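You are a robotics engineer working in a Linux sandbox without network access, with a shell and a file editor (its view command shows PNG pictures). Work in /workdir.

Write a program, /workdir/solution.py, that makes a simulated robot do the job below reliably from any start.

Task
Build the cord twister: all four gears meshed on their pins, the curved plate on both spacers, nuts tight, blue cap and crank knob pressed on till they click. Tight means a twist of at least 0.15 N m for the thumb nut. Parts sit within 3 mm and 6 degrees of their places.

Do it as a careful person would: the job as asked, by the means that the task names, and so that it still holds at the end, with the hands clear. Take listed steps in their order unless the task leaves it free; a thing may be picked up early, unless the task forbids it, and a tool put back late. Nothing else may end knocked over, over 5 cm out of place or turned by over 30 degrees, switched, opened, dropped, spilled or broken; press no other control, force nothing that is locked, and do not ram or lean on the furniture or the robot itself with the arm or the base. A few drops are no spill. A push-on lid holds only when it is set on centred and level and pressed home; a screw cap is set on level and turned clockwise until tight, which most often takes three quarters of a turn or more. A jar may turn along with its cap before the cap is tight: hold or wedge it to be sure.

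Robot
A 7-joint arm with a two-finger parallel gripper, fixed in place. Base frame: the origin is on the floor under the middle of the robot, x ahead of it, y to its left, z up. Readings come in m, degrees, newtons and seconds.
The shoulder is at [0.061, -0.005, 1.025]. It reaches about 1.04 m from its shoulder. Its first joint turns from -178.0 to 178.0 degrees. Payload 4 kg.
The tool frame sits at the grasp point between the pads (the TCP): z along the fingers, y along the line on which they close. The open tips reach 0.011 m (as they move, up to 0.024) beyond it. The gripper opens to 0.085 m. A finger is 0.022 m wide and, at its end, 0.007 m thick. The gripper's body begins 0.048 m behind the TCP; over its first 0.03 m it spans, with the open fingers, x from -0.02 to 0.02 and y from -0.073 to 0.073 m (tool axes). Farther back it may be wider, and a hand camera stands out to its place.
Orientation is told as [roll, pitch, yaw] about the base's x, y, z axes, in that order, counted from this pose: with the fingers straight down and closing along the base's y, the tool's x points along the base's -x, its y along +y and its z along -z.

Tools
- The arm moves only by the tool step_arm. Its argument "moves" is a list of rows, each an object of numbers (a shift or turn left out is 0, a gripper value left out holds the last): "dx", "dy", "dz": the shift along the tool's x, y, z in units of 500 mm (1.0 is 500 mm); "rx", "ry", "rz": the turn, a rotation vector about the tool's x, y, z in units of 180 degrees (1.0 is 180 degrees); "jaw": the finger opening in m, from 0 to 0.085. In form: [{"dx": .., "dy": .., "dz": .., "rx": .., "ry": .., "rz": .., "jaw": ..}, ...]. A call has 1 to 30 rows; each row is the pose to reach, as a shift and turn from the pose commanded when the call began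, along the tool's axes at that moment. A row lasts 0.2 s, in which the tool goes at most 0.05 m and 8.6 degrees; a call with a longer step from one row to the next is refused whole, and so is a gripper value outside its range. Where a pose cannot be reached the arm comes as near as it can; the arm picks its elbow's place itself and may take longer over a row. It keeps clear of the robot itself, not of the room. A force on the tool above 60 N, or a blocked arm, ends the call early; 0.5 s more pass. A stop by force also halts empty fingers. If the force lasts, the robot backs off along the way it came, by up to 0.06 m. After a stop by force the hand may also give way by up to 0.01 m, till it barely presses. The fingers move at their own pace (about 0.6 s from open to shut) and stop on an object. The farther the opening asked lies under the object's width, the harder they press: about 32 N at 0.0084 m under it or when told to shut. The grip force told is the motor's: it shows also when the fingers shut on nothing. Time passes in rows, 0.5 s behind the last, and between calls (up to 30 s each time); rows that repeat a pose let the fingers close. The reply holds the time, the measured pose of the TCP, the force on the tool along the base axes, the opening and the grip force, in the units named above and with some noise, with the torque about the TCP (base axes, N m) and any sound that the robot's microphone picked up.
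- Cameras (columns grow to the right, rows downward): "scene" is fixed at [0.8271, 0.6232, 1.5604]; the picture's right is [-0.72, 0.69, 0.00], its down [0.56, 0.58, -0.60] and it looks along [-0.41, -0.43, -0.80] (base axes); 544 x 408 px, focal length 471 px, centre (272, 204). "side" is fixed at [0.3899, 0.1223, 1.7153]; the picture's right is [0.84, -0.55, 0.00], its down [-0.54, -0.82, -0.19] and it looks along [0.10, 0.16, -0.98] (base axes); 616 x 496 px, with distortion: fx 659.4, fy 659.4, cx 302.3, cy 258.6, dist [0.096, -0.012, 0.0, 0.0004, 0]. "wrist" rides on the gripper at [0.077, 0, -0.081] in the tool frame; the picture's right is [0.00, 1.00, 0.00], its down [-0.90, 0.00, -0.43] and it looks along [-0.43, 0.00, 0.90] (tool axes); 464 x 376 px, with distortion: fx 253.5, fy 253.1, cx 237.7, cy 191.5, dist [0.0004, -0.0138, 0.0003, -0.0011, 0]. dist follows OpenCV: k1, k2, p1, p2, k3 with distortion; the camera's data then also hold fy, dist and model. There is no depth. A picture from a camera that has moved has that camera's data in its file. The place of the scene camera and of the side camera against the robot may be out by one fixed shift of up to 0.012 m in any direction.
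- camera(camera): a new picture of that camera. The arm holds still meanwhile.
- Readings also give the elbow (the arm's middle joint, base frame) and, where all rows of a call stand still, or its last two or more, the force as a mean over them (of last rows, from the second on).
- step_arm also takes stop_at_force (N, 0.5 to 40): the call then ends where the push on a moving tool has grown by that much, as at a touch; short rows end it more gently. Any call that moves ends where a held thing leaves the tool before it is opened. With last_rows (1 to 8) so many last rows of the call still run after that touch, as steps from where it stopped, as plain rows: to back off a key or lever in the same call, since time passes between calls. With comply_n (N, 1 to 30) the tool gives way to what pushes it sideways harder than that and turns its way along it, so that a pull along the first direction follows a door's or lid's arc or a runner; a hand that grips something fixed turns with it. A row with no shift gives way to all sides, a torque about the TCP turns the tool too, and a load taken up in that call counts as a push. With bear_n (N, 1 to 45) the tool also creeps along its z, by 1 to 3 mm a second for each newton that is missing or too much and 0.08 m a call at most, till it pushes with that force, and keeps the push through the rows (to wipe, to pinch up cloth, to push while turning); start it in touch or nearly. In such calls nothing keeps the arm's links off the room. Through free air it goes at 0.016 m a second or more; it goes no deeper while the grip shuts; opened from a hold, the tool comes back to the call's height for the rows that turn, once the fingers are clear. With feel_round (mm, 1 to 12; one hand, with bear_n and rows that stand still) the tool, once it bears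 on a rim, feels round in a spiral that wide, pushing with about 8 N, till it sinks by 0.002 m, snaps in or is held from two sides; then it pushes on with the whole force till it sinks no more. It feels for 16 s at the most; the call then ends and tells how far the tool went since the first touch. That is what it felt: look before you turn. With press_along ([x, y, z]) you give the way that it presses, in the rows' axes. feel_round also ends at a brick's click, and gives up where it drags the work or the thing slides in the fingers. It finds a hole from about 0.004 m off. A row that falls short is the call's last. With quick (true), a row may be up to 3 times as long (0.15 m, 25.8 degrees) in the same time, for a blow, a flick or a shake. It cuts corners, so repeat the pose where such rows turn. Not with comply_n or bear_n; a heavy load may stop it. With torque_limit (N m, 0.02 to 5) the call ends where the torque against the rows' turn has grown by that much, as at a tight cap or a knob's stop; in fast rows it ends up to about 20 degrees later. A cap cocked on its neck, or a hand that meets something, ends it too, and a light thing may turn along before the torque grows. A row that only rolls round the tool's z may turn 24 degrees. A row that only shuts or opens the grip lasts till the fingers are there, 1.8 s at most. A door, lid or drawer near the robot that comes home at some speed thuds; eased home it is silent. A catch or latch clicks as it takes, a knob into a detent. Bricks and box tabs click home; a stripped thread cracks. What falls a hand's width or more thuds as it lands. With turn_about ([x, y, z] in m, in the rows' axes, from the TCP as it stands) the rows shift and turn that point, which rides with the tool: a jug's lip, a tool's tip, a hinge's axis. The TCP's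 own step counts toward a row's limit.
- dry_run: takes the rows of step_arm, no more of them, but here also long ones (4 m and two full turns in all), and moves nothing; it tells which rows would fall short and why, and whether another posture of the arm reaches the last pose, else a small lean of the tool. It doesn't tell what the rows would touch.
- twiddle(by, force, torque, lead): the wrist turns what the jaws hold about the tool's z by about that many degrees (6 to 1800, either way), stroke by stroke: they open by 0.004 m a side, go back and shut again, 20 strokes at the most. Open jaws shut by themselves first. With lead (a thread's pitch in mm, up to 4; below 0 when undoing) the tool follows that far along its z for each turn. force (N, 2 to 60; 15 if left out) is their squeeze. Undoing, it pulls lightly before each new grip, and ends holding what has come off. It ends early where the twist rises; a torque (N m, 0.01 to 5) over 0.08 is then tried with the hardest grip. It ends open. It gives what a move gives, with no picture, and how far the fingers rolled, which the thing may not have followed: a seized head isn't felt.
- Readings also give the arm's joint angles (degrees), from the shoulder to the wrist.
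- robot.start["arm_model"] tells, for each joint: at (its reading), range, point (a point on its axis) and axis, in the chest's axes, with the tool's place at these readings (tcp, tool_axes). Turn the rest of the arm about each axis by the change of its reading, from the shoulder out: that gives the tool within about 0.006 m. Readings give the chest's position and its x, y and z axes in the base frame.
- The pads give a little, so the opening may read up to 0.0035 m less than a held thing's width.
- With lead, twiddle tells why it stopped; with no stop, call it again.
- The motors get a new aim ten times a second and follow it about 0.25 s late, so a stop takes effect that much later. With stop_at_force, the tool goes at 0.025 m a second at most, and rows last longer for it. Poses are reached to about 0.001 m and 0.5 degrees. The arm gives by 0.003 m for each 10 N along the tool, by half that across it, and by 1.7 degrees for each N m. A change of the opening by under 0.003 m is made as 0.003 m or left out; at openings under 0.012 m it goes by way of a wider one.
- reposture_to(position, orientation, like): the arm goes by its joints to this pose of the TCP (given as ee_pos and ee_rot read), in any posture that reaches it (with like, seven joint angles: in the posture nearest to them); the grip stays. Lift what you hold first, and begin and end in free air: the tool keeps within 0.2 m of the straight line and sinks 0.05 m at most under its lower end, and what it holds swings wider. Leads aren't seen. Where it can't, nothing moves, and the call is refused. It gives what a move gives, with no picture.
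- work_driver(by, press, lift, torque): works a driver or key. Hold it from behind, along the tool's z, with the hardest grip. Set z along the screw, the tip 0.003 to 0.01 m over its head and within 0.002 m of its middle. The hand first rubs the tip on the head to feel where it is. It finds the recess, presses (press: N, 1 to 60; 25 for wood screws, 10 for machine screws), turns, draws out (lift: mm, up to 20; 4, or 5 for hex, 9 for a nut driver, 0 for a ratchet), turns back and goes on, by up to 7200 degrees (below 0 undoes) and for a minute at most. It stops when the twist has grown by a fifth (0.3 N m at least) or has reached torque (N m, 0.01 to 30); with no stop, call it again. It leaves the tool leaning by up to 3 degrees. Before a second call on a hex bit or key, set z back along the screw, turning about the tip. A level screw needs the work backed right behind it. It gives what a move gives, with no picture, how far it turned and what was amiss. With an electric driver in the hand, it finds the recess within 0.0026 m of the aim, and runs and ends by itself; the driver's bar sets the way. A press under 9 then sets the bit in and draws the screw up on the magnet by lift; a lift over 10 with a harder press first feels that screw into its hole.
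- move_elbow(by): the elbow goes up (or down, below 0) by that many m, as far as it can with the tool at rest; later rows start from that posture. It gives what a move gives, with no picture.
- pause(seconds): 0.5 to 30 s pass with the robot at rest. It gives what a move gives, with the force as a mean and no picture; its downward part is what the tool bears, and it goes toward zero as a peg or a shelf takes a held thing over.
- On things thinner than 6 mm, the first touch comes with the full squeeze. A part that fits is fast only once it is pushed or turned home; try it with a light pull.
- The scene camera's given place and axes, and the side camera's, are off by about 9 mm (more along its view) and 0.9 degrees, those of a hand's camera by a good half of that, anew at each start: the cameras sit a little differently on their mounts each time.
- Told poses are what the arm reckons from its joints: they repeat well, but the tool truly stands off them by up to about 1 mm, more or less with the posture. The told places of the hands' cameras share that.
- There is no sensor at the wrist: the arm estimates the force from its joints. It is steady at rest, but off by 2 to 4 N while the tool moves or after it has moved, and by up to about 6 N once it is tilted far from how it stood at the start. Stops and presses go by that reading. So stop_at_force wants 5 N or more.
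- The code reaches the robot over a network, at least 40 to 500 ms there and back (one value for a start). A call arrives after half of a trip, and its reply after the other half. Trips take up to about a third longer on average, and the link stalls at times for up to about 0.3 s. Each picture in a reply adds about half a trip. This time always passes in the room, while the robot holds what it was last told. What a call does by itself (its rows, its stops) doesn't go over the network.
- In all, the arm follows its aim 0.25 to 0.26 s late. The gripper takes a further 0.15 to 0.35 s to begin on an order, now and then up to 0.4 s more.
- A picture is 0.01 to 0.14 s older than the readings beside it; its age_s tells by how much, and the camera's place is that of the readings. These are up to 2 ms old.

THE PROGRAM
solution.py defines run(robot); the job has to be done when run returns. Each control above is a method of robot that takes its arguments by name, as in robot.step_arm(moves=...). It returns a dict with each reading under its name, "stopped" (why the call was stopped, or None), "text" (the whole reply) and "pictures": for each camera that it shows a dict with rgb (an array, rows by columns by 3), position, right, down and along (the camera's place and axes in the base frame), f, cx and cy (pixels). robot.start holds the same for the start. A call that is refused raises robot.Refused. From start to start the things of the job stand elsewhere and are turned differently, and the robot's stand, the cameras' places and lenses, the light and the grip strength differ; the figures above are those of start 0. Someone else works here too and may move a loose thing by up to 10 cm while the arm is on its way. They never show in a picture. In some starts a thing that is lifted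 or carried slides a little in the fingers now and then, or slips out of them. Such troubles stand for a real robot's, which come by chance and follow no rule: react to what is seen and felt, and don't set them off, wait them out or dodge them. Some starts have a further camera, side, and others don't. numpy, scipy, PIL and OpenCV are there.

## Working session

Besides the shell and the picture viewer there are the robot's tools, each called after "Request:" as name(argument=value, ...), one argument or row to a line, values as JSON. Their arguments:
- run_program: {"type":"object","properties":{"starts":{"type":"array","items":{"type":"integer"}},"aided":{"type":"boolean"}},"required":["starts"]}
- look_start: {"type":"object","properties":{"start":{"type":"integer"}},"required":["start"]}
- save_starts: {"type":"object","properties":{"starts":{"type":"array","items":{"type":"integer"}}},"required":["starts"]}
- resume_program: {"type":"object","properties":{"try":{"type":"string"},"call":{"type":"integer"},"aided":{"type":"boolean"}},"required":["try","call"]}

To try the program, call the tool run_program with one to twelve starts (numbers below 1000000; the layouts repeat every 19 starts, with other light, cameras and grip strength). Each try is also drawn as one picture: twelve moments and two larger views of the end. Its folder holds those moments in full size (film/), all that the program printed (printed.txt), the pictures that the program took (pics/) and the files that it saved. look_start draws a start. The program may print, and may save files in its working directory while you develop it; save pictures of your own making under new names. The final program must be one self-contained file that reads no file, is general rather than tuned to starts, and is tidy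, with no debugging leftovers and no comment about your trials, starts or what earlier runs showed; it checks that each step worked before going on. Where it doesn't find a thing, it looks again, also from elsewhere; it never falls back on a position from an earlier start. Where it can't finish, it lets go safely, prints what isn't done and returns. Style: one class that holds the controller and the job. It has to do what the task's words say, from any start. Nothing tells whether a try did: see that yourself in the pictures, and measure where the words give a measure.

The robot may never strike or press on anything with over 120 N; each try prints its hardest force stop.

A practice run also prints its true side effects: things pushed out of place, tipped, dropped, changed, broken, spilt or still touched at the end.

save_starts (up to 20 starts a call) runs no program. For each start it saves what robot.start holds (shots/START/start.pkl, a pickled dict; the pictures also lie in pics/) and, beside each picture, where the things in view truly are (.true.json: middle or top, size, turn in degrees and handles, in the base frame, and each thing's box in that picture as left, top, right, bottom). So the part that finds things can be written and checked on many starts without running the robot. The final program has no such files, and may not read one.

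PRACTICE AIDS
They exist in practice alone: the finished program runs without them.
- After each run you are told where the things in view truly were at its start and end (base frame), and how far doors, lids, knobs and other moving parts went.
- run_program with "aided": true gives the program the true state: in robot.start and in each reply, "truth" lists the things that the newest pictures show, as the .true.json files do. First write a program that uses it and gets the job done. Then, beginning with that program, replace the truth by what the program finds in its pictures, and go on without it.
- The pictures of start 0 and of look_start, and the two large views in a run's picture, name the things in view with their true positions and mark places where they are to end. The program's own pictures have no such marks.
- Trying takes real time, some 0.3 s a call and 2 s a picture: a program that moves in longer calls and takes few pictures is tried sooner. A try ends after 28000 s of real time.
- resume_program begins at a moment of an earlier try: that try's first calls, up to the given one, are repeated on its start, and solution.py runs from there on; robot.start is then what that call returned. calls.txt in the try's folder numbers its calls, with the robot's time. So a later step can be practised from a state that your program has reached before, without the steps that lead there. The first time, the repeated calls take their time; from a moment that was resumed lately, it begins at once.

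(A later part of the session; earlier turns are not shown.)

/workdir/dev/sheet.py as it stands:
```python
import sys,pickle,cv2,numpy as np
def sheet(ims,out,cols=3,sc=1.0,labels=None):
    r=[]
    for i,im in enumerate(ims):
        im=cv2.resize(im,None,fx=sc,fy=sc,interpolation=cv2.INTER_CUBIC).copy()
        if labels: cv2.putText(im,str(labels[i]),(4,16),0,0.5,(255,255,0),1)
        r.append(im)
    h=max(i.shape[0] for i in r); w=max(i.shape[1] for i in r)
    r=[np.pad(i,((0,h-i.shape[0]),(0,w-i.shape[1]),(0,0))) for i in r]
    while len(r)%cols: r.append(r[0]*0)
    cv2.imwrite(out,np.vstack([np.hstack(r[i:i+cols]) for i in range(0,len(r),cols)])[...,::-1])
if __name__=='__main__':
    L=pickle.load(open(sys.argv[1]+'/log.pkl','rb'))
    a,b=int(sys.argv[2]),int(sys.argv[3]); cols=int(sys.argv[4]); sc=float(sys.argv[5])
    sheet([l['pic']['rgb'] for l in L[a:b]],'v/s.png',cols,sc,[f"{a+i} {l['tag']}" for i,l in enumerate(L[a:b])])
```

View /workdir/v/a.png

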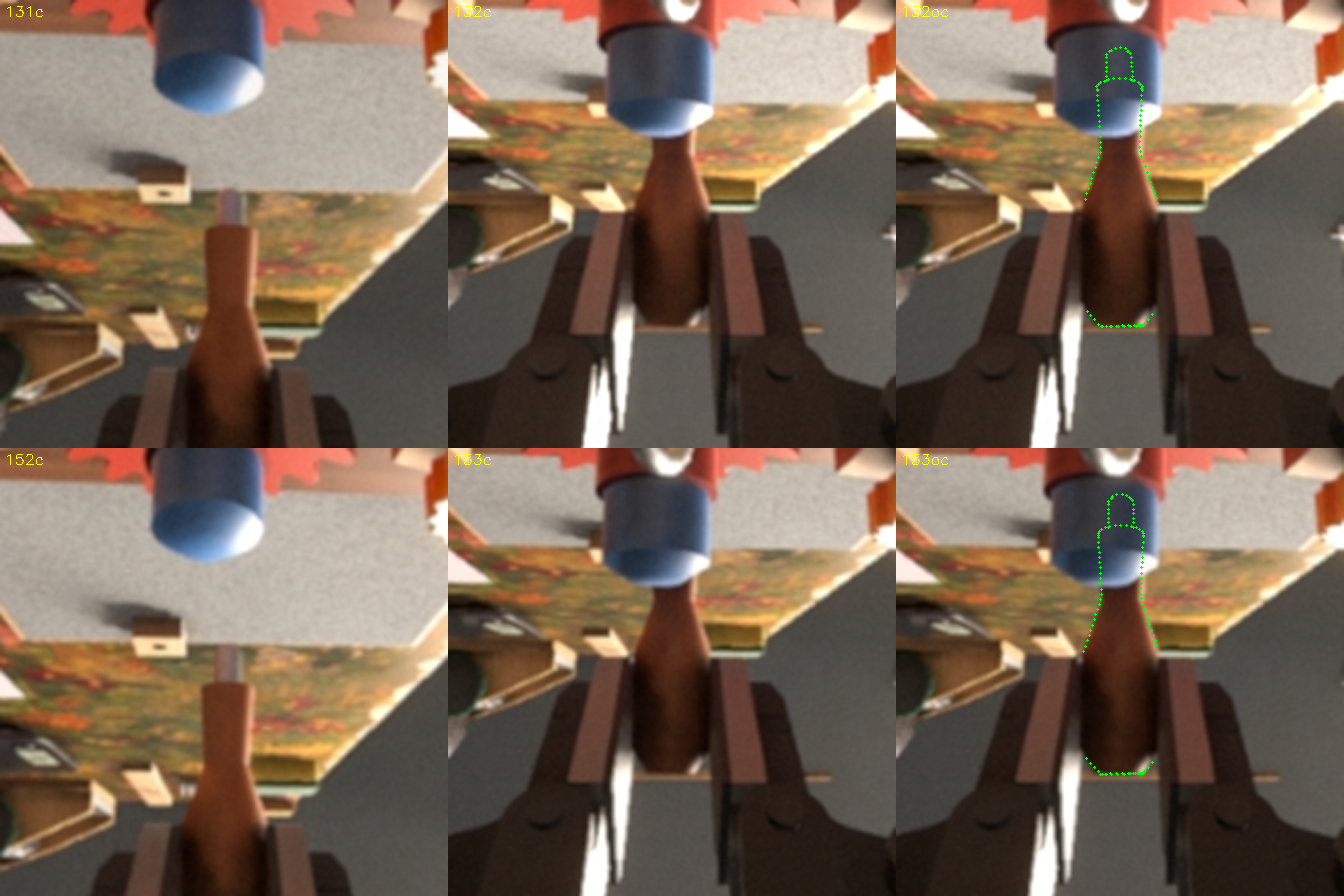

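```bash
cd /workdir && grep -ho "heard[^/]*" runs/023_*/log.txt runs/017_*/log.txt | sed 's/[0-9.]\+/N/g' | sort | uniq -c | sort -rn | head; sed -n 60,100p src/a_geom.py; cat src/b_shape.py src/c_vision.py src/d_kit.py
```

```text
     48 heard: snap
      1 heard: thud, thud 
def shifted(pose, by):
    return frame(pose[:3, 3] + by, pose[:3, :3])


def nudged(pose, step):
    """The pose moved in its own axes by six numbers: millimetres, then degrees."""
    return pose @ frame(np.asarray(step[:3]) * MM, turn(step[3:6]))


def heading(v):
    return np.degrees(np.arctan2(v[1], v[0]))


def direction(angle):
    return np.array([np.cos(np.radians(angle)), np.sin(np.radians(angle)), 0.0])


def angle_between(a, b):
    return np.degrees(np.arccos(np.clip(unit(a) @ unit(b), -1, 1)))


def tilt_of(pose):
    return angle_between(pose[:3, 2], UP)


def swing(a, b):
    """The least rotation that takes direction a to direction b."""
    axis = np.cross(a, b)
    if np.linalg.norm(axis) < 1e-9:
        axis = np.cross(a, [1.0, 0.3, 0.1])
    return turn(unit(axis) * angle_between(a, b))


def tool_axes(yaw, lean=0.0):
    """Fingers down; a positive lean swings the fingertips toward the camera's side."""
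    return turn([0, 0, yaw]) @ TOOL_DOWN @ turn([0, lean, 0])


# ---------------------------------------------------------------- shapes

def circle(radius, z, centre=(0.0, 0.0), gap=1.2 * MM):
    """Points on a level circle, with their tangents."""
    a = np.linspace(0, 2 * np.pi, max(10, int(2 * np.pi * radius / gap)), endpoint=False)
    c, s = np.cos(a), np.sin(a)
    return np.c_[centre[0] + radius * c, centre[1] + radius * s, z + 0 * a, -s, c, 0 * a]


def segment(a, b, gap=1.2 * MM):
    """Points on a straight line, with their tangents."""
    a, b = np.asarray(a, float), np.asarray(b, float)
    n = max(1, int(round(np.linalg.norm(b - a) / gap)))
    t = (np.arange(n)[:, None] + 0.5) / n
    return np.c_[a + t * (b - a), np.tile(unit(b - a), (n, 1))]


def lathe(profile, rims=(), at=(0, 0)):
    """A turned solid from (radius, height) pairs, with the circles that show as edges."""
    at = np.array(at, float) * MM
    creases = {index: circle(r * MM, z * MM, at) for index, (r, z) in enumerate(profile[:-1])
               if index and (r, z) not in rims}
    profile = np.array(profile, float) * MM
    return Record(profile=profile, at=at, outline=None, low=profile[0, 1], high=profile[-1, 1],
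                  edges=[circle(r * MM, z * MM, at) for r, z in rims], creases=creases)


def prism(outline, low, high, holes=(), gap=1.2, foot=True):
    """An upright solid from its outline and its (x, y, radius) holes."""
    outline, low, high = np.array(outline, float) * MM, low * MM, high * MM
    edges = [circle(r * MM, high, (x * MM, y * MM)) for x, y, r in holes]
    for z in (high, low) if foot else (high,):
        edges += [segment([*a, z], [*b, z], gap * MM)
                  for a, b in zip(outline, np.roll(outline, -1, 0))]
    cell, corner = 0.2 * MM, outline.min(0) - MM
    size = np.ceil((outline.max(0) + MM - corner) / cell).astype(int)
    mask = np.zeros(size[::-1], np.uint8)
    cv2.fillPoly(mask, [np.round((outline - corner) / cell).astype(np.int32)], 1)
    inward = cv2.distanceTransform(mask, cv2.DIST_L2, 3) * cell
    return Record(outline=outline, low=low, high=high, edges=edges, inward=inward,
                  corner=corner, cell=cell, bevel=0.0)


def slab(outline, low, high, bevel):
    """A prism with rounded top edges, which show clearly only where they are its horizon."""
    solid = prism(outline, low, high - bevel)
    solid.edges, solid.bevel = [], bevel * MM
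    return solid


def toothed(count, flank):
    """Outline of a gear with a tooth along x, from (radius, half width) pairs up one flank."""
    flank = np.array(flank, float)
    half = np.arcsin(flank[:, 1] / flank[:, 0])
    angles = np.r_[-half, half[::-1]] + 2 * np.pi / count * np.arange(count)[:, None]
    radii = np.r_[flank[:, 0], flank[::-1, 0]]
    return np.c_[(radii * np.cos(angles)).ravel(), (radii * np.sin(angles)).ravel()]


def box_outline(length, width, at=(0, 0)):
    return np.array([[-1, -1], [1, -1], [1, 1], [-1, 1]]) * [length / 2, width / 2] + at


def inside(solids, points, margin=0.0):
    """Which points lie in the solids, deeper than the margin."""
    hit = np.zeros(points.shape[:-1], bool)
    z = points[..., 2]
    for solid in solids:
        near = (z > solid.low + margin) & (z < solid.high - margin)
        p = points[near]
        if solid.outline is None:
            radius = np.interp(p[:, 2], solid.profile[:, 1], solid.profile[:, 0])
            hit[near] |= np.hypot(*(p[:, :2] - solid.at).T) < radius - margin
        else:
            i = np.round((p[:, :2] - solid.corner) / solid.cell).astype(int)
            i = np.clip(i, 0, np.array(solid.inward.shape[::-1]) - 1)
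            hit[near] |= solid.inward[i[:, 1], i[:, 0]] > max(margin, 0)
    return hit


def horizon(solid, eye):
    """The lines along which a turned solid's surface turns away from the eye."""
    away = eye[:2] - solid.at
    edges, limits = [], []
    for (r0, z0), (r1, z1) in zip(solid.profile, solid.profile[1:]):
        cosine = (r0 + (r1 - r0) / (z1 - z0) * (eye[2] - z0)) / (np.hypot(*away) + 1e-9)
        limits.append(cosine)
        for side in (-1, 1) if abs(cosine) < 1 and z1 - z0 > 0.5 * MM else ():
            e = direction(heading(away) + side * np.degrees(np.arccos(cosine)))[:2]
            edges.append(segment([*(solid.at + r0 * e), z0], [*(solid.at + r1 * e), z1]))
    for index, ring in solid.creases.items():
        cosines = unit(ring[:, :2] - solid.at) @ unit(away)
        edges.append(ring[(cosines > limits[index - 1]) != (cosines > limits[index])])
    return edges


RAY_STEPS = np.r_[0.8, 1.6, 2.6, np.arange(4, 50, 2.0)] * MM


def visible_edges(solids, eye):
    """Edge points and tangents (n x 6) that an eye sees, all in the shape's own frame."""
    edges = []
    for solid in solids:
        edges += solid.edges
        if solid.outline is None:
            edges += horizon(solid, eye)
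        elif solid.bevel:
            for a, b in zip(solid.outline, np.roll(solid.outline, -1, 0)):
                a, b = np.r_[a, solid.high], np.r_[b, solid.high]
                along = unit(b - a)
                out = np.cross(along, UP)
                if (eye - a) @ out < -5 * MM:
                    shift = solid.bevel * (unit(np.cross(along, eye - a)) - out)
                    edges.append(segment(a + shift + 3 * MM * along, b + shift - 3 * MM * along,
                                         2.5 * MM))
    edges = np.vstack(edges)
    return edges[~hidden(solids, edges[:, :3], eye)]


def hidden(solids, points, eye):
    rays = points[:, None] + RAY_STEPS[:, None] * unit(eye - points)[:, None]
    return inside(solids, rays, 0.3 * MM).any(1)


# ---------------------------------------------------------------- pictures

def make_view(picture):
    """A picture with its lens and its told place."""
    axes = np.c_[picture["right"], picture["down"], picture["along"]]
    told = frame(picture["position"], Rotation.from_matrix(axes).as_matrix())
    return Record(rgb=np.asarray(picture["rgb"], np.float32), told=told, pose=told, cover=None,
                  focal=np.array([picture["f"], picture.get("fy", picture["f"])]),
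                  centre=np.array([picture["cx"], picture["cy"]]) - 0.5,
                  lens=np.array(picture.get("dist", np.zeros(5)), float))


def pixels(view, local):
    """Pixels of points that are given in the camera's frame."""
    depth = np.maximum(local[..., 2], 0.005)
    x, y = np.clip(local[..., 0] / depth, -1.6, 1.6), np.clip(local[..., 1] / depth, -1.6, 1.6)
    k1, k2, p1, p2, k3 = view.lens
    r2 = x * x + y * y
    gain = 1 + r2 * (k1 + r2 * (k2 + r2 * k3))
    u = x * gain + 2 * p1 * x * y + p2 * (r2 + 2 * x * x)
    v = y * gain + p1 * (r2 + 2 * y * y) + 2 * p2 * x * y
    return np.stack([u, v], -1) * view.focal + view.centre


def project(view, points):
    return pixels(view, apply(inverse(view.pose), points))


def sample(image, uv, border=cv2.BORDER_REPLICATE):
    """The image at the pixels uv (rows x columns x 2)."""
    return cv2.remap(image, uv.astype(np.float32), None, cv2.INTER_LINEAR, borderMode=border)


def in_sight(view, uv, depth=1.0):
    """Which pixels lie in the picture with nothing known to be nearer than depth."""
    size = np.array(view.rgb.shape[1::-1])
    seen = ((uv > 2) & (uv < size - 3)).all(-1)
    if view.cover is not None:
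        i = np.clip(np.round(uv).astype(int), 0, size - 1)
        seen &= view.cover[i[..., 1], i[..., 0]] > depth
    return seen


def disc(radius):
    return cv2.getStructuringElement(cv2.MORPH_ELLIPSE, (2 * int(radius) + 1,) * 2)


def covered(view, parts):
    """A copy of the view in which these parts hide what lies behind them."""
    depth = np.full(view.cover.shape, 9, np.float32)
    for part in parts:
        local = apply(inverse(view.pose) @ part.pose, part.kind.skin)
        uv = np.round(pixels(view, local)).astype(int)
        inner = ((uv >= 0) & (uv < depth.shape[::-1])).all(1)
        np.minimum.at(depth, (uv[inner, 1], uv[inner, 0]), local[inner, 2] + 3 * MM)
    return Record(**{**vars(view), "cover": np.minimum(view.cover, cv2.erode(depth, disc(3)))})


def trace(view, local, edges):
    """Pixels and unit normals of edge points; local is the shape's pose seen from the camera."""
    points = apply(local, edges[:, :3])
    uv = pixels(view, points)
    along = pixels(view, points + 0.1 * MM * edges[:, 3:] @ local[:3, :3].T) - uv
    return uv, unit(along) @ [[0, 1], [-1, 0]]


def seek_edges(view, uv, normal, reach):
    """Offset along each normal of the best edge within reach, and that edge's contrast."""
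    offsets = np.arange(-np.ceil(reach) - 1.5, np.ceil(reach) + 1.6, 0.5)
    spots = uv[:, None] + offsets[:, None] * normal[:, None]
    side = (normal @ [[0, 0.7], [-0.7, 0]])[:, None]
    colour = (sample(view.rgb, spots + side) + sample(view.rgb, spots - side)) / 2
    change = np.linalg.norm(colour[:, 4:] - colour[:, :-4], axis=2)
    offsets, mid = offsets[3:-3], change[:, 1:-1]
    contrast = mid / (colour.mean((1, 2))[:, None] + 40)
    peak = (mid >= change[:, :-2]) & (mid >= change[:, 2:])
    merit = peak * np.sqrt(contrast) * np.exp(-0.5 * (offsets / (0.7 * reach)) ** 2)
    rows, best = np.arange(len(uv)), merit.argmax(1)
    left, top, right = (change[rows, best + k] for k in range(3))
    fine = np.clip(0.25 * (right - left) / np.maximum(2 * top - left - right, 1e-6), -0.25, 0.25)
    return offsets[best] + fine, contrast[rows, best] * peak[rows, best]


def fit_edges(layout, values, sigma, reaches=(5, 3.5, 2.5, 2, 1.5, 1.5), prior=None):
    """Adjusts the values until the shapes' edges lie on the pictures' edges.

    layout(values) lists (view, solids, pose of the solids seen from the camera).  sigma holds
    the values near the prior.  Returns the values and, for each entry, the share of edge
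    points that found an edge.
    """
    values, sigma = np.array(values, float), np.asarray(sigma, float)
    prior = values.copy() if prior is None else np.asarray(prior, float)
    for reach in reaches:
        entries = layout(values)
        moved = [layout(values + 0.02 * row) for row in np.eye(len(values))]
        normal_matrix, gradient = np.diag(1 / sigma ** 2), (prior - values) / sigma ** 2
        shares = []
        for k, (view, solids, local) in enumerate(entries):
            edges = visible_edges(solids, inverse(local)[:3, 3])
            uv, normal = trace(view, local, edges)
            seen = in_sight(view, uv, apply(local, edges[:, :3])[:, 2])
            if seen.sum() < 8:
                shares.append(np.nan)
                continue
            edges, uv, normal = edges[seen], uv[seen], normal[seen]
            offset, contrast = seek_edges(view, uv, normal, reach)
            slope = np.zeros((len(uv), len(values)))
            for j, other in enumerate(moved):
                if not np.array_equal(other[k][2], local):
                    step = pixels(view, apply(other[k][2], edges[:, :3])) - uv
                    slope[:, j] = (step * normal).sum(1) / 0.02
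            trust = contrast ** 2 / (contrast ** 2 + 0.13 ** 2)
            weight = trust / (1 + (offset / (0.4 * reach)) ** 2)
            normal_matrix += slope.T @ (slope * weight[:, None])
            gradient += slope.T @ (weight * offset)
            shares.append(np.mean(trust * np.exp(-0.5 * (offset / 0.7) ** 2)))
        values += 1.3 * np.linalg.solve(normal_matrix, gradient)
    return values, np.array(shares)


# ---------------------------------------------------------------- the kit

BOARD_SIZE = np.array([500, 210]) * MM
BOARD_HEIGHT = 9.2 * MM
BASE_SIZE = np.array([158.8, 122.9]) * MM
BASE_HEIGHT = 22 * MM
AXLE = np.array([0, -12.0])
GEAR_PINS = [AXLE + 51.8 * direction(a)[:2] for a in (45, 90, 135)]
STUDS = [AXLE + 54.0 * direction(a)[:2] for a in (-3, 183)]
CRANK_HOLE = np.array([24.5, 0, 10])

BOARD_SLAB = [slab(box_outline(*BOARD_SIZE / MM), 0, BOARD_HEIGHT / MM, 0.5)]
BASE_SLAB = [slab(box_outline(*BASE_SIZE / MM), -22, 0, 1.1)]
AXLE_SOLIDS = [lathe([(9, 0), (9, 0.4)], [(9, 0.4)], AXLE),
               lathe([(4, 0.4), (4, 28), (3, 29), (3, 36), (2, 37)],
                     [(4, 28), (3, 36), (2, 37)], AXLE)]
PIN_SOLIDS = [[lathe([(6, 0), (6, 0.4)], [(6, 0.4)], at),
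               lathe([(2.95, 0.4), (2.95, 14.8), (2, 15.8)], [(2.95, 14.8), (2, 15.8)], at)]
              for at in GEAR_PINS]
STUD_SOLIDS = [[lathe([(2.9, 0), (2.9, 29), (2, 30)], [(2.9, 0), (2.9, 20), (2.9, 29), (2, 30)], at)]
               for at in STUDS]
BASE_SOLIDS = BASE_SLAB + AXLE_SOLIDS + sum(PIN_SOLIDS + STUD_SOLIDS, [])


def skin_of(solids):
    """Points about a millimetre apart on the surface of the solids."""
    span = np.arange(-80, 80.1) * MM
    low, high = min(solid.low for solid in solids), max(solid.high for solid in solids)
    levels = np.linspace(low + 0.1 * MM, high - 0.1 * MM, int((high - low) / MM))
    grid = np.stack(np.meshgrid(span, span, levels), -1)
    filled = inside(solids, grid)
    return grid[filled & ~ndimage.binary_erosion(filled)], grid[ndimage.binary_erosion(filled)]


def kind(name, count, solids, colour, grip, width, rests, tilts, teeth=0, rough=None, hull=()):
    """A kind of part, standing on z = 0.

    colour is a mean and a spread of tints, grip the span of heights that the pads may hold,
    rests its tilts on level ground and tilts all that it may have.  rough is a plainer shape
    for the first search, and hull what else takes up room.
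    """
    bulk = solids + list(hull)
    skin, body = skin_of(bulk)
    body = body[inside(solids, body)]
    return Record(name=name, count=count, solids=solids, rough=rough or solids, bulk=bulk,
                  colour=np.array(colour, np.float32), grip=np.array(grip) * MM, width=width * MM,
                  rests=rests, tilts=tilts, teeth=teeth, skin=skin, middle=UP * body.mean(0),
                  core=body[np.random.default_rng(0).choice(len(body), 60)],
                  top=max(solid.high for solid in bulk), radius=np.hypot(*skin[:, :2].T).max())


def plate_outline():
    arc = np.array([direction(a)[:2] for a in np.linspace(-14.6, 194.6, 22)])
    return np.r_[67.9 * arc, 37.7 * arc[::-1]]


def knurl_outline():
    return np.array([(11.9 if i % 2 else 13.6) * direction(11.25 * i)[:2] for i in range(32)])


RED_GEAR = kind(
    "big red gear", 1,
    [prism(toothed(24, [(32.5, 3.0), (35.8, 2.2), (38.75, 0.9)]), 0, 10,
           [(*CRANK_HOLE[:2], 3.2)], gap=2.5),
     lathe([(11, 10), (11, 28)], [(11, 10), (11, 28), (4.2, 28)])],
    [(0.9, 0.05, -0.1), (0.35, 0.15, 0.8)], (11.5, 28), 22, [0], (0, 8, 14, 22), teeth=24)
HOOK_GEAR = kind(
    "white hook gear", 3,
    [prism(toothed(10, [(11.5, 2.0), (15, 2.1), (17.8, 0.9)]), 0, 9.3, gap=2),
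     lathe([(6.95, 9.3), (6.95, 24.3), (4, 29)], [(6.95, 24.3), (4, 29)])],
    [(0.03, 0.08, 0.28), (0.12, 0.15, 0.45)], (10.8, 24), 14,
    [0], (0, 20, 40, 75, 105), teeth=10,
    hull=[lathe([(1.5, 29), (1.5, 33), (6, 38), (6, 43), (3, 46)])])
SPACER = kind(
    "black spacer", 2,
    [lathe([(8.5, 0), (8.5, 14)], [(8.5, 0), (3.35, 0), (8.5, 14), (3.35, 14)])],
    [(0.02, 0, -0.8), (0.13, 0.15, 0.5)], (0, 14), 17, [0, 90], (0, 25, 45, 65, 90))
PLATE = kind(
    "curved plate", 1,
    [prism(plate_outline(), 0, 6, [(*(at - AXLE), 7.7) for at in GEAR_PINS]
           + [(*(at - AXLE), 3.55) for at in STUDS], gap=2.5)],
    [(0.17, 0.22, 0.3), (0.12, 0.14, 0.4)], (0, 6), 30.2, [0], (0, 5, 11))
NUT_COLLAR = lathe([(7.5, 0), (7.5, 5)], [(7.5, 0), (3.35, 0)])
NUT = kind(
    "thumb nut", 2, [prism(knurl_outline(), 5, 14, [(0, 0, 3.35)], gap=2), NUT_COLLAR],
    [(0.25, 0.95, -0.6), (0.15, 0.35, 0.8)], (5, 14), 26.6,
    [0, 90, 180], (0, 18, 36, 54, 72, 90, 125, 160, 180), teeth=16,
    rough=[lathe([(12.9, 5), (12.9, 14)], [(12.9, 5), (12.9, 14), (3.35, 14)]), NUT_COLLAR])
CAP = kind(
    "blue hub cap", 1,
    [lathe([(9.5, 0), (9.5, 12.1), (6.5, 13.7), (3.3, 14.7), (0, 15)],
           [(9.5, 0), (3.2, 0), (9.5, 12.1)])],
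    [(-0.45, -0.33, 0), (0.25, 0.2, 0.8)], (0, 12), 19,
    [0, 90], (0, 25, 50, 70, 90, 125, 160))
KNOB = kind(
    "crank knob", 1,
    [lathe([(2, 0), (2.9, 1), (2.9, 9)], [(2, 0)]),
     lathe([(5.1, 9), (4.2, 23.7), (8.4, 37.6), (8.55, 49.5), (8.1, 56), (4.2, 60.2)],
           [(5.1, 9), (4.2, 60.2)])],
    [(0.43, 0.4, -0.15), (0.15, 0.17, 0.7)], (37, 56), 17, [90], (58, 70, 80, 90, 100))
KNOB_NECK, KNOB_NECK_WIDTH = 16 * MM, 10.2 * MM
SPACER_FLIP = frame(SPACER.top * UP, turn([180, 0, 0]))
PINS = Record(skin=skin_of(BASE_SOLIDS[1:])[0])
KINDS = [RED_GEAR, HOOK_GEAR, SPACER, PLATE, NUT, CAP, KNOB]


def seat(at, height, angle=0.0):
    """A place on the base, from millimetres."""
    return frame(np.r_[at[:2], height] * MM, turn([0, 0, angle]))


def seat_of(part_kind, slot, phase):
    """Where a part belongs on the base, when the red gear is turned by phase."""
    if part_kind is HOOK_GEAR:
        toward = heading(GEAR_PINS[slot] - AXLE)
        return seat(GEAR_PINS[slot], 0.4, toward + 162 + 2.4 * (toward - phase))
    if part_kind is KNOB:
        return seat(AXLE + CRANK_HOLE[0] * direction(phase)[:2], 1.4)
    if part_kind is RED_GEAR:
        return seat(AXLE, 0.4, phase)
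    if part_kind is SPACER or part_kind is NUT:
        return seat(STUDS[slot], 0 if part_kind is SPACER else 20)
    return seat(AXLE, 14 if part_kind is PLATE else 29)
```

```bash
cd /workdir && cat src/e_search.py src/g_board.py src/h_relief.py
```

```text
# ---------------------------------------------------------------- finding a part's pose

def tints(rgb, white):
    """Redness, yellowness and lightness of colours, as logarithms against the grey felt."""
    r, g, b = np.moveaxis(np.log((rgb + 8) / (white + 8)), -1, 0)
    return np.stack([r - g, g - b, (r + g + b) / 3], -1).astype(np.float32)


def likeness(rgb, white, part_kind):
    """How like a part's colour these colours are, allowing for a picture that is too bright."""
    (redness, yellowness, lightness), spread = part_kind.colour
    logs = np.array([redness, 0, -yellowness]) + lightness - (redness - yellowness) / 3
    expected = tints(np.minimum((white + 8) * np.exp(logs) - 8, 255), white)
    return 1 / (1 + 0.25 * (((tints(rgb, white) - expected) / spread) ** 2).sum(-1) ** 1.5)


def clue_maps(view, part_kind, middle, reach):
    """Round a pixel: how strong the edges are in eight directions, then the colour's likeness."""
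    size = 2 * reach + 1
    patch = cv2.getRectSubPix(view.rgb, (size, size), tuple(map(float, middle)))
    patch = cv2.GaussianBlur(patch, (0, 0), 0.7)
    level = cv2.GaussianBlur(patch.mean(2), (0, 0), 3) + 40
    gx, gy = (cv2.Sobel(patch, -1, *d) / (4 * level[..., None]) for d in ((1, 0), (0, 1)))
    xx, xy, yy = (gx * gx).sum(2), (gx * gy).sum(2), (gy * gy).sum(2)
    maps = []
    for a in np.arange(8) * np.pi / 8:
        c, s = np.cos(a), np.sin(a)
        across = c * c * xx + 2 * c * s * xy + s * s * yy
        maps.append(across / (across + 4 * (xx + yy - across) + 0.15 ** 2))
    maps.append(likeness(patch, view.white, part_kind))
    spots = np.stack(np.meshgrid(*[np.arange(size) - reach] * 2), -1) + middle
    return np.where(in_sight(view, spots), np.array(maps), 0.15).astype(np.float32)


def attitudes(part_kind):
    """Rotations that sample the ways in which a part may rest."""
    step = 10 if part_kind is KNOB else 20
    phases = {10: (0, 9, 18, 27), 24: (0, 5, 10)}.get(part_kind.teeth, [0])
    found = []
    for tilt in part_kind.tilts:
        count = max(1, int(round(360 * np.sin(np.radians(tilt)) / step)))
        count = max(count, 8) if 0 < tilt < 180 else count
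        found += [turn(tilt * direction(a)) @ turn([0, 0, phase])
                  for a in np.arange(count) * 360 / count for phase in phases]
    return found


def resting(part_kind, spot, rotation):
    """The pose of a part that is turned so, with its middle over a spot on level ground."""
    lowest = (part_kind.skin @ rotation[2]).min()
    return frame(spot - rotation @ part_kind.middle * [1, 1, 0] - lowest * UP, rotation)


def search_poses(views, part_kind, poses, spread):
    """Each pose, shifted by up to spread to where it best explains the pictures, after its
    score; the best come first."""
    steps = [np.linspace(-s, s, 2 * int(round(s / (1.2 * MM))) + 1) for s in spread]
    middle = np.mean([apply(pose, part_kind.middle) for pose in poses], 0)
    places = middle + np.stack(np.meshgrid(*steps), -1).reshape(-1, 3)
    size = np.linalg.norm(part_kind.skin - part_kind.middle, axis=1).max()
    looks = []
    for view in views:
        centre = np.round(project(view, middle))
        shifts = np.round(project(view, places) - centre).astype(int)
        slack = np.abs(shifts).max()
        extent = int(1.5 * size * view.focal[0] / apply(inverse(view.pose), middle)[2]) + 3
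        maps = clue_maps(view, part_kind, centre, extent + slack)
        windows = np.lib.stride_tricks.sliding_window_view(maps, (2 * slack + 1,) * 2, (1, 2))
        looks.append((view, centre, shifts + slack, extent, windows))
    results = []
    for pose in poses:
        total = 0
        for view, centre, shifts, extent, windows in looks:
            local = inverse(view.pose) @ pose
            uv, normal = trace(view, local, visible_edges(part_kind.rough, inverse(local)[:3, 3]))
            bins = np.round(np.arctan2(normal[:, 1], normal[:, 0]) * 8 / np.pi).astype(int) % 8
            core = pixels(view, apply(local, part_kind.core))
            for layer, spots, weight in ((bins, uv, 1.0), (8, core, 0.5)):
                x, y = np.clip(np.round(spots - centre).astype(int) + extent, 0, 2 * extent).T
                total = total + weight * windows[layer, y, x].mean(0)[shifts[:, 1], shifts[:, 0]]
        best = total.argmax()
        results.append((total[best] / len(views), shifted(pose, places[best] - middle)))
    return sorted(results, key=lambda result: -result[0])


FREE = (3, 3, 3, 8, 8, 10)
LEVEL = (3, 3, 1, 0.01, 0.01, 10)


def refine_pose(views, part_kind, pose, sigma, reaches=(3.5, 2.5, 2, 1.5, 1.5), solids=None,
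                pivot=None):
    """Fits a part's pose to the edges.  Returns it with a score between 0 and about 1.
    sigma tells how far it may shift and turn in the pivot's frame."""
    pivot = frame(apply(pose, part_kind.middle)) if pivot is None else pivot
    solids = solids or part_kind.solids

    def pose_at(values):
        return nudged(pivot, values) @ inverse(pivot) @ pose

    def layout(values):
        return [(view, solids, inverse(view.pose) @ pose_at(values)) for view in views]

    values, shares = fit_edges(layout, np.zeros(6), sigma, reaches)
    if np.isnan(shares).all():
        return pose, 0.0
    colour = []
    for view, _, local in layout(values):
        uv = pixels(view, apply(local, part_kind.core))
        uv = uv[in_sight(view, uv)]
        if len(uv):
            colour.append(likeness(sample(view.rgb, uv[None]), view.white, part_kind).mean())
    return pose_at(values), np.nanmean(shares) + 0.3 * (np.mean(colour or [0]) - 0.5)


def farthest(part_kind, a, b):
    """The longest way that a point of a part goes from one pose to another."""
    return np.linalg.norm(apply(b - a, part_kind.skin), axis=1).max()


def fit_part(views, part_kind, pose, sigma):
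    """As refine_pose, but it also tries the turns that bring small details into place."""
    if part_kind is NUT:
        pose, _ = refine_pose(views, NUT, pose, sigma, (3.5, 2.5, 2), NUT.rough)
        return max((refine_pose(views, NUT, pose @ spin(a), sigma, (2, 1.5, 1.5))
                    for a in (0, 7.5, 15)), key=lambda fit: fit[1])
    pose, score = refine_pose(views, part_kind, pose, sigma)
    if part_kind is RED_GEAR:
        pose = max((pose @ spin(a) for a in range(0, 360, 15)),
                   key=lambda turned: crank_hole_shade(views, turned))
    return pose, score


def crank_hole_shade(views, gear):
    """How much darker than its rim the place is where this pose has the red gear's crank hole."""
    shades = []
    for view in views:
        rings = [circle(r * MM, CRANK_HOLE[2] * MM, CRANK_HOLE[:2] * MM)[:, :3] for r in (1.5, 5.5)]
        inner, outer = (project(view, apply(gear, ring)) for ring in rings)
        if in_sight(view, outer).all():
            hole, rim = (sample(view.rgb, uv[None])[0, :, 0] + 10 for uv in (inner, outer))
            shades.append(np.log(np.percentile(rim, 30) / hole.mean()))
    return np.mean(shades or [0])


# ---------------------------------------------------------------- finding the board

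def box_mean(image, size, cell):
    return cv2.blur(image, tuple(2 * int(round(s / cell / 2)) + 1 for s in size))


def spot_board(view, shoulder):
    """Where a picture shows a grey board with a brown base on it: its pose and a score."""
    cell = 8 * MM
    span = np.arange(-1.15, 1.15, cell)
    grid = np.stack(np.meshgrid(span, span, [0.0]), -1)[:, :, 0]
    within_reach = np.abs(np.linalg.norm(grid, axis=2) - 0.6) < 0.3
    ring = BOARD_SIZE + 50 * MM
    share = BOARD_SIZE.prod() / ring.prod()
    soft = cv2.GaussianBlur(view.rgb, (0, 0), 1.0)
    redness, yellowness, lightness = np.moveaxis(tints(soft, 140.0), -1, 0)
    grey = (np.abs(redness + 0.02) < 0.13) & (np.abs(yellowness + 0.03) < 0.16) & (lightness > -0.8)
    brown = (redness > 0.08) & (yellowness > -0.03) & (yellowness < redness + 0.1)
    clues = np.dstack([grey, brown]).astype(np.float32)
    best = (None, 0.0)
    for drop in np.arange(0.12, 0.43, 0.05):
        middle = shoulder - drop * UP
        plan = sample(clues, project(view, middle + grid), cv2.BORDER_CONSTANT)
        for yaw in range(0, 180, 4):
            spots = grid @ turn([0, 0, yaw]).T
            grey, brown = np.moveaxis(sample(plan, (spots[..., :2] - span[0]) / cell), -1, 0)
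            on = box_mean(grey, BOARD_SIZE, cell)
            round_it = (box_mean(grey, ring, cell) - share * on) / (1 - share)
            score = (on - round_it + 0.3 * box_mean(brown - grey, (0.1, 0.1), cell)) * within_reach
            at = np.unravel_index(score.argmax(), score.shape)
            if score[at] > best[1]:
                outward = yaw + 180 * (spots[at] @ direction(yaw + 90) < 0)
                best = frame(middle + spots[at] - BOARD_HEIGHT * UP, turn([0, 0, outward])), score[at]
    return best


# ---------------------------------------------------------------- heights from two pictures

def stereo_points(a, b, low, high):
    """Points between two heights that both views show."""
    between = b.pose[:3, 3] - a.pose[:3, 3]
    across = unit(between)
    along = unit(across * across[2] - UP)
    axes = np.c_[across, np.cross(along, across), along]
    focal, size = 230.0, 500
    scale = focal * np.linalg.norm(between)
    ahead = unit(a.pose[:3, 2] + b.pose[:3, 2] + 2 * a.hand[:3, 2]) @ axes
    middle = focal * ahead[:2] / ahead[2]
    eye = a.pose[2, 3]
    least = int(scale / (eye - low)) - 8
    count = 16 * int(np.ceil((scale / max(eye - high, 0.09) + 8 - least) / 16))
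    columns, rows = np.meshgrid(*[np.arange(size)] * 2)
    u, v = columns - size / 2 + middle[0], rows - size / 2 + middle[1]
    images, valid = [], []
    for view, shift in ((a, least / 2), (b, -least / 2)):
        rays = np.dstack([u + shift, v, np.full_like(u, focal)])
        uv = pixels(view, rays @ axes.T @ view.pose[:3, :3])
        valid.append(cv2.erode(in_sight(view, uv).astype(np.uint8), disc(1)) > 0)
        images.append(np.log(sample(cv2.GaussianBlur(view.rgb, (0, 0), 0.6), uv) + 20))
    if (valid[0] & valid[1]).sum() < 1000:
        return np.zeros((0, 3))
    images[1] += np.median((images[0] - images[1])[valid[0] & valid[1]], axis=0)
    noise = np.random.default_rng(0).integers(0, 255, (2, size, size, 3))
    images = [np.pad(np.where(seen[..., None], np.clip((image - 3) * 97, 0, 255), fill)
                     .astype(np.uint8), ((0, 0), (count, 0), (0, 0)))
              for image, seen, fill in zip(images, valid, noise)]
    matcher = cv2.StereoSGBM_create(
        0, count, 5, P1=900, P2=6000, disp12MaxDiff=1, preFilterCap=31, uniquenessRatio=8,
        speckleWindowSize=80, speckleRange=1, mode=cv2.STEREO_SGBM_MODE_HH)
    offset = matcher.compute(*images)[:, count:] / 16
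    inner = [cv2.erode(seen.astype(np.uint8), disc(3)) > 0 for seen in valid]
    match = np.clip(np.round(columns - offset).astype(int), 0, size - 1)
    good = (offset > 0.5) & inner[0] & inner[1][rows, match]
    rays = np.dstack([u + least / 2, v, np.full_like(u, focal)])[good]
    points = rays / focal * (scale / (offset[good] + least))[:, None] @ axes.T + a.pose[:3, 3]
    return points[(points[:, 2] > low) & (points[:, 2] < high)]


def table_level(points):
    """The height at which the table, the board and the base's top all have points."""
    edges = np.arange(points[:, 2].min() - 0.04, points[:, 2].max() + 0.04, 0.5 * MM)
    counts = ndimage.gaussian_filter1d(np.histogram(points[:, 2], edges)[0].astype(float), 2.5)
    middles = edges[:-1] + 0.25 * MM
    support = sum(np.sqrt(np.interp(middles + step, middles, counts))
                  for step in (0, BOARD_HEIGHT, BOARD_HEIGHT + BASE_HEIGHT))
    return middles[support.argmax()]


# ---------------------------------------------------------------- maps of the table

CELL = 2 * MM
MAP_CORNER = np.array([-0.50, -0.26])
MAP_SIZE = np.array([500, 300])
MAP_GRID = np.stack(np.meshgrid(*[MAP_CORNER[i] + CELL * np.arange(MAP_SIZE[i]) for i in (0, 1)],
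                                [0.0]), -1)[:, :, 0]


def cells_of(points):
    """Rows and columns of the map's cells under points that are given in the map's frame."""
    i = np.clip(np.round((points[..., :2] - MAP_CORNER) / CELL).astype(int), 0, MAP_SIZE - 1)
    return i[..., 1], i[..., 0]


def height_map(points):
    """The highest point over each cell, or nan."""
    heights = np.full(MAP_SIZE[::-1], np.nan, np.float32)
    np.fmax.at(heights, cells_of(points), points[:, 2])
    return heights


def stereo_map(a, b, table):
    points = stereo_points(a, b, table[2, 3] - 0.05, table[2, 3] + 0.15)
    return height_map(apply(inverse(table), points))


def median_map(layers):
    """The median of the layers that have a value."""
    layers = np.sort(layers, axis=0)
    count = np.isfinite(layers).sum(0)
    middle = np.take_along_axis(layers, np.array([np.maximum(count - 1, 0) // 2, count // 2]), 0)
    return middle.mean(0)


def merged_heights(layers):
    """One map from several.  Near the table's edge the floor misleads, so two must agree; behind
    the board things overhang, so the highest counts."""
    middle, highest = median_map(layers), np.fmax.reduce(layers)
    agreeing = (np.abs(layers - middle) < 4 * MM).sum(0)
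    middle = np.where((highest > 60 * MM) & (MAP_GRID[..., 1] > 0.125), highest, middle)
    return np.where((agreeing < 2) & (MAP_GRID[..., 1] < -0.09), np.nan, middle)


def find_rectangle(filled, size, yaws):
    """The pose, in the map's frame, of the rectangle that stands out best in a map of shares."""
    ring = size + 30 * MM
    share = size.prod() / ring.prod()
    span = np.arange(-0.45, 0.45, CELL)
    grid = np.stack(np.meshgrid(span, span, [0.0]), -1)[:, :, 0]
    best = (None, 0.0)
    for yaw in yaws:
        spots = grid @ turn([0, 0, yaw]).T
        plan = sample(np.float32(filled), (spots[..., :2] - MAP_CORNER) / CELL, cv2.BORDER_CONSTANT)
        on = box_mean(plan, size, CELL)
        score = on - (box_mean(plan, ring, CELL) - share * on) / (1 - share)
        at = np.unravel_index(score.argmax(), score.shape)
        if score[at] > best[1]:
            best = frame(spots[at], turn([0, 0, yaw])), score[at]
    return best


def find_base(heights, table):
    """The base's pose, but for half a turn, and a score."""
    top = BOARD_HEIGHT + BASE_HEIGHT
    filled = np.abs(heights - top) < 7 * MM
    pose, score = find_rectangle(filled, BASE_SIZE, range(0, 180, 2))
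    if pose is None:
        return None, 0.0
    on_it = (np.abs(apply(inverse(pose), MAP_GRID)[..., :2]) < BASE_SIZE / 2).all(-1)
    return table @ shifted(pose, np.median(heights[on_it & filled]) * UP), score


def calibrate(alike, turned, base):
    """Fits the camera's place on the hand and the base's pose together.

    The views alike were taken with one attitude of the hand, the turned ones with others.
    Returns the camera's place, the base's pose and the share of edges found in the worst view.
    """
    def fit(views, solids, pose, values, reaches):
        def layout(x):
            mount, placed = nudged(MOUNT, x[:6]), nudged(pose, x[6:])
            return [(view, solids, inverse(view.hand @ mount) @ placed) for view in views]

        sigma = [5, 5, 5, 0.7, 0.7, 0.7, 10, 10, 10, 0.3, 0.3, 3]
        return fit_edges(layout, values, sigma, reaches, np.zeros(12))

    first, _ = fit(alike, BASE_SLAB, base, np.zeros(12), (10, 8, 6, 4, 3, 2))
    carry = base[:3, :3].T @ (alike[0].hand @ MOUNT)[:3, :3]
    offsets = [np.array([x, y, 0]) for x in range(-12, 13, 4) for y in range(-12, 13, 4)]
    trials = []
    for offset in sorted(offsets, key=np.linalg.norm):
        start = first + np.r_[offset, 0, 0, 0, carry @ offset, 0, 0, 0]
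        trials.append(fit(alike + turned, BASE_SLAB, base, start, (8, 6, 4, 3, 2)))
        if np.nanmin(trials[-1][1]) > 0.5:
            break
    values, _ = max(trials, key=lambda trial: np.nanmean(trial[1]))
    base, values[6:] = nudged(base, values[6:]), 0
    fits = []
    for pose in (base, base @ spin(180)):
        x, shares = fit(alike + turned, BASE_SOLIDS, pose, values, (3, 2, 2, 1.5, 1.5))
        fits.append((nudged(MOUNT, x[:6]), nudged(pose, x[6:]), np.nanmin(shares)))
    return max(fits, key=lambda found: found[2])


def find_board(views, heights, table):
    """The pose of the board's underside."""
    pose, _ = find_rectangle(heights > BOARD_HEIGHT / 2, BOARD_SIZE, np.arange(-12, 12.1, 1))
    pose = table @ pose
    values, _ = fit_edges(
        lambda x: [(view, BOARD_SLAB, inverse(view.pose) @ nudged(pose, x)) for view in views],
        np.zeros(6), [3, 3, 0.01, 0.001, 0.001, 1], (8, 7, 6, 5, 4, 3, 2, 2))
    return nudged(pose, values)


def within(pose, size, points, margin=0.0):
    """Which points lie over a rectangle that has this pose."""
    return (np.abs(apply(inverse(pose), points)[..., :2]) < size / 2 + margin).all(-1)


def colours_at(views, points):
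    """The colours that each view shows at a grid of points; nan where it doesn't see them."""
    layers = []
    for view in views:
        uv = project(view, points)
        layers.append(np.where(in_sight(view, uv)[..., None], sample(view.rgb, uv), np.nan))
    return np.array(layers, np.float32)


def felt_colours(colours, felt):
    """The felt's colour in each column of the map, as the light may be uneven."""
    felt = felt & np.isfinite(colours[..., 0])
    weights = ndimage.gaussian_filter1d(np.float32(felt.sum(0)), 20)
    sums = ndimage.gaussian_filter1d(np.where(felt[..., None], colours, 0).sum(0), 20, axis=0)
    known = np.flatnonzero(weights >= 0.05 * weights.max())
    nearest = known[np.abs(np.arange(len(weights))[:, None] - known).argmin(1)]
    return np.float32((sums[nearest] + 170e-6) / (weights[nearest, None] + 1e-6))
```

```bash
cd /workdir && cat runs/01[67]_*/log.txt runs/023_*/log.txt | grep SEEN | python3 -c "
import sys,re,numpy as np
D={}
for l in sys.stdin:
    m=re.search(r'SEEN p\d+ (.*?) (-?[0-9.]+) \[(.*?)\]',l); o=np.array(m[3].split(),float); D.setdefault(m[1],[]).append((float(m[2]),np.hypot(*o[:2]),o[2]))
for k,v in D.items():
    v=np.array(v); print(k,len(v),'score',np.sort(v[:,0])[:6],np.median(v[:,0]),'xy',np.sort(v[:,1])[-4:].round(1),'z',np.sort(v[:,2])[-4:])
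"; cat dev/lib.py
```

```text
big red gear 36 score [0.59 0.6  0.62 0.64 0.65 0.65] 0.74 xy [0.3 0.4 0.5 0.5] z [0.8 0.9 1.  1. ]
white hook gear 108 score [0.59 0.59 0.61 0.62 0.63 0.63] 0.74 xy [1.  1.  1.1 1.3] z [1.4 1.5 1.5 1.7]
black spacer 72 score [0.62 0.63 0.67 0.68 0.68 0.7 ] 0.77 xy [0.8 0.8 0.9 0.9] z [0.5 0.5 0.6 0.7]
curved plate 35 score [0.59 0.66 0.68 0.68 0.69 0.7 ] 0.78 xy [0.8 0.9 0.9 1. ] z [0.5 0.5 0.6 0.6]
thumb nut 141 score [0.09 0.5  0.51 0.52 0.53 0.53] 0.81 xy [1.4 1.4 1.6 2.8] z [6.3 6.4 6.4 6.8]
blue hub cap 34 score [0.54 0.59 0.59 0.6  0.61 0.61] 0.64 xy [0.7 0.7 0.8 1.2] z [0.8 0.8 1.  1.3]
crank knob 37 score [0.26 0.42 0.44 0.45 0.47 0.48] 0.51 xy [1.  1.  1.1 2. ] z [0.8 1.1 1.9 7.9]
import sys,glob,pickle,json,time
sys.path.insert(0,'/workdir/dev')
from sheet import sheet
for _f in sorted(glob.glob('/workdir/src/[a-w]_*.py')): exec(compile(open(_f).read(),_f,'exec'))
np.set_printoptions(precision=2,suppress=True,linewidth=170)
def overlay(view,items,sc=4,pad=12,box=None):
    P=[]
    for solids,local in items:
        e=visible_edges(solids,inverse(local)[:3,3]); uv,n=trace(view,local,e); P.append(uv[in_sight(view,uv,apply(local,e[:,:3])[:,2])])
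    uv=np.vstack(P)
    if box is None:
        if not len(uv): return np.zeros((10,10,3),np.uint8)
        lo=np.maximum(uv.min(0)-pad,0).astype(int); hi=(uv.max(0)+pad).astype(int)
    else: lo,hi=np.array(box[:2]),np.array(box[2:])
    im=view.rgb[lo[1]:hi[1],lo[0]:hi[0]].clip(0,255).astype(np.uint8)
    if sc>20: sc=sc/max(im.shape[:2])
    im=cv2.resize(im,None,fx=sc,fy=sc,interpolation=cv2.INTER_CUBIC)
    for q in ((uv-lo+0.5)*sc-0.5): cv2.circle(im,tuple(np.round(q).astype(int).tolist()),1,(0,255,0),-1)
    return im
def shapefit(build,g0,gs,layout,v0,vs,reaches=(4,3,2,2,1.5,1.5,1.5,1.2,1.2,1.2)):
    """joint fit of shape numbers g (nearest-edge derivative) and layout values"""
    from scipy.spatial import cKDTree
    g=np.array(g0,float); v=np.array(v0,float); x0=np.r_[g,v]; sig=np.r_[gs,vs]; n=len(g)
    for reach in reaches:
        S=build(g); SS=[build(g+0.05*r) for r in np.eye(n)]; E=layout(v); M=[layout(v+0.02*r) for r in np.eye(len(v))]
        H=np.diag(1/sig**2); b=(x0-np.r_[g,v])/sig**2; sh=[]
        for k,(view,_,local) in enumerate(E):
            eye=inverse(local)[:3,3]; e=visible_edges(S,eye); uv,nm=trace(view,local,e); ok=in_sight(view,uv); e,uv,nm=e[ok],uv[ok],nm[ok]
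            if len(e)<5: continue
            off,con=seek_edges(view,uv,nm,reach); J=np.zeros((len(e),len(sig)))
            for j in range(n):
                e2=visible_edges(SS[j],eye); d,i=cKDTree(e2[:,:3]).query(e[:,:3]); dd=e2[i,:3]-e[:,:3]; tt=unit(e[:,3:]+e2[i,3:]); dd-=tt*(dd*tt).sum(1)[:,None]
                dd[np.linalg.norm(dd,axis=1)>0.12*MM]=0
                J[:,j]=((pixels(view,apply(local,e[:,:3]+dd))-uv)*nm).sum(1)/0.05
            for j,o in enumerate(M):
                if not np.array_equal(o[k][2],local): J[:,n+j]=((pixels(view,apply(o[k][2],e[:,:3]))-uv)*nm).sum(1)/0.02
            tr=con**2/(con**2+0.13**2); w=tr/(1+(off/(0.4*reach))**2)
            H+=J.T@(J*w[:,None]); b+=J.T@(w*off); sh.append(np.mean(tr*np.exp(-.5*(off/.7)**2)))
        d=1.2*np.linalg.solve(H,b); g+=d[:n]; v+=d[n:]
    return g,v,np.array(sh)
def load(r): return [l for l in pickle.load(open(f'/workdir/runs/{r}/log.pkl','rb'))]
def rough_free():
    m=np.ones((376,464),np.uint8)
    cv2.fillPoly(m,[np.array([(0,376),(0,290),(40,285),(90,225),(150,225),(150,290),(105,376)]),np.array([(464,376),(464,290),(415,285),(360,225),(305,225),(305,290),(350,376)])],0)
    return m>0
def calibrated(r):
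    L=load(r); x=np.load(f'/workdir/dev/x_{r}.npy'); V=[]
    for l in L[:-1]:
        v=make_view(l['pic']); v.cover=rough_free()*9.; v.told=shifted(v.told,-x[12:]); v.pose=nudged(v.told,x[:6]); v.tag=l['tag']; V.append(v)
    T=L[-1]['truth']; pl=[t for t in T if 'plate' in t['name']][0]; U=turn([0,0,pl['yaw']+90]); c=np.array(pl['centre'])-U@[0.2,0.03,0]; c[2]=0.75
    return V,T,frame(c,U)
RUNS=['005_start1','005_start5','005_start13','005_start15','005_start17','005_start18']
def kind_of(name):
    for k in KINDS:
        if k.name==name or (k is PLATE and 'plate' in name): return k
def felt_white(v,F):
    g=np.stack(np.meshgrid(np.arange(-.23,.23,.005),np.arange(-.09,.09,.005),[.009]),-1).reshape(-1,3)
    uv=project(v,apply(F,g)); uv=uv[in_sight(v,uv)]
    if len(uv)<50: return None
    c=sample(v.rgb,uv[None])[0]; lg=np.log(c+8); k=np.abs(lg[:,0]-lg[:,2])<0.3
    return np.median(c[k],0) if k.sum()>30 else None
SURVEYS=sorted([p.split('/')[-1] for p in glob.glob('/workdir/runs/00[89]_start*')],key=lambda r:int(r.split('start')[1])%19)
def survey(n,mount=MOUNT):
    L=load(SURVEYS[n]); V=[make_view(l['pic']) for l in L[:-1]]
    off=np.median([(v.told@inverse(MOUNT))[:3,3]-l['tcp'][:3,3] for v,l in zip(V,L)],0)
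    T={}
    for v,l in zip(V,L):
        v.hand=shifted(v.told@inverse(MOUNT),-off); v.pose=v.hand@mount; v.tag=l['tag']; v.opening=l['w']
        v.cover=np.where(finger_mask(v,mount,v.opening,3),0,9).astype(np.float32); v.white=np.float32([170,170,172])
        for t in l['truth']:
            if 'centre' in t and not any(k[0]==t['name'] and np.linalg.norm(np.array(k[1])-t['centre'])<.004 for k in T): T[(t['name'],tuple(t['centre']))]=t
    return V,list(T.values()),L[1]['board']
SH=np.array([.06,0,1.025])
def mapped(n):
    c=np.load(f'/workdir/dev/cal_{n}.npz'); V,T,B=survey(n,c['mount']); m=np.load(f'/workdir/dev/map_{n}.npz')
    return Record(V=V,S=[v for v in V if v.tag=='survey'],T=[t for t in T if kind_of(t['name'])],base=c['base'],mount=c['mount'],H=m['H'],cnt=m['cnt'],table=m['table'],board=m['board'],all=T)
KN={k.name:k for k in KINDS}
def views_of(run):
    L=load(run); V=[]; f=sorted(glob.glob(f'/workdir/runs/{run}/state_*.pkl')); tab=pickle.load(open(f[0],'rb'))['table'] if f else np.eye(4)
    for l in L:
        v=make_view(l['pic']); v.hand=l['hand']; m=l['mount'] if l['mount'] is not MOUNT and not np.allclose(l['mount'],MOUNT) else L[-1]['mount']; v.pose=v.hand@m; v.white=L[-1]['white'] if l['step']=='survey' else l['white']; v.opening=l['w']; v.l=l
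        if v.white.ndim==2: v.white=v.white[cells_of(apply(inverse(tab)@v.pose,.2*UP))[1]]
        v.cover=np.float32(np.where(finger_mask(v,m,v.opening,2),0,9)); V.append(v)
    return V
def state_of(run,k):
    st=pickle.load(open(f'/workdir/runs/{run}/state_{k}.pkl','rb'))
    for key in('loose','fitted'): st[key]=[Record(**{**p,'kind':KN[p['kind']]}) for p in st[key]]
    return Record(**st)
def crop(v,point,r=45,sc=4,items=()):
    c=project(v,np.array(point)); box=np.round([c[0]-r,c[1]-r,c[0]+r,c[1]+r]).astype(int); box[:2]=np.maximum(box[:2],0)
    if items: return overlay(v,[(S,inverse(v.pose)@P) for S,P in items],sc=sc,box=box)
    return cv2.resize(v.rgb[box[1]:box[3],box[0]:box[2]].clip(0,255).astype(np.uint8),None,fx=sc,fy=sc,interpolation=cv2.INTER_CUBIC)
```

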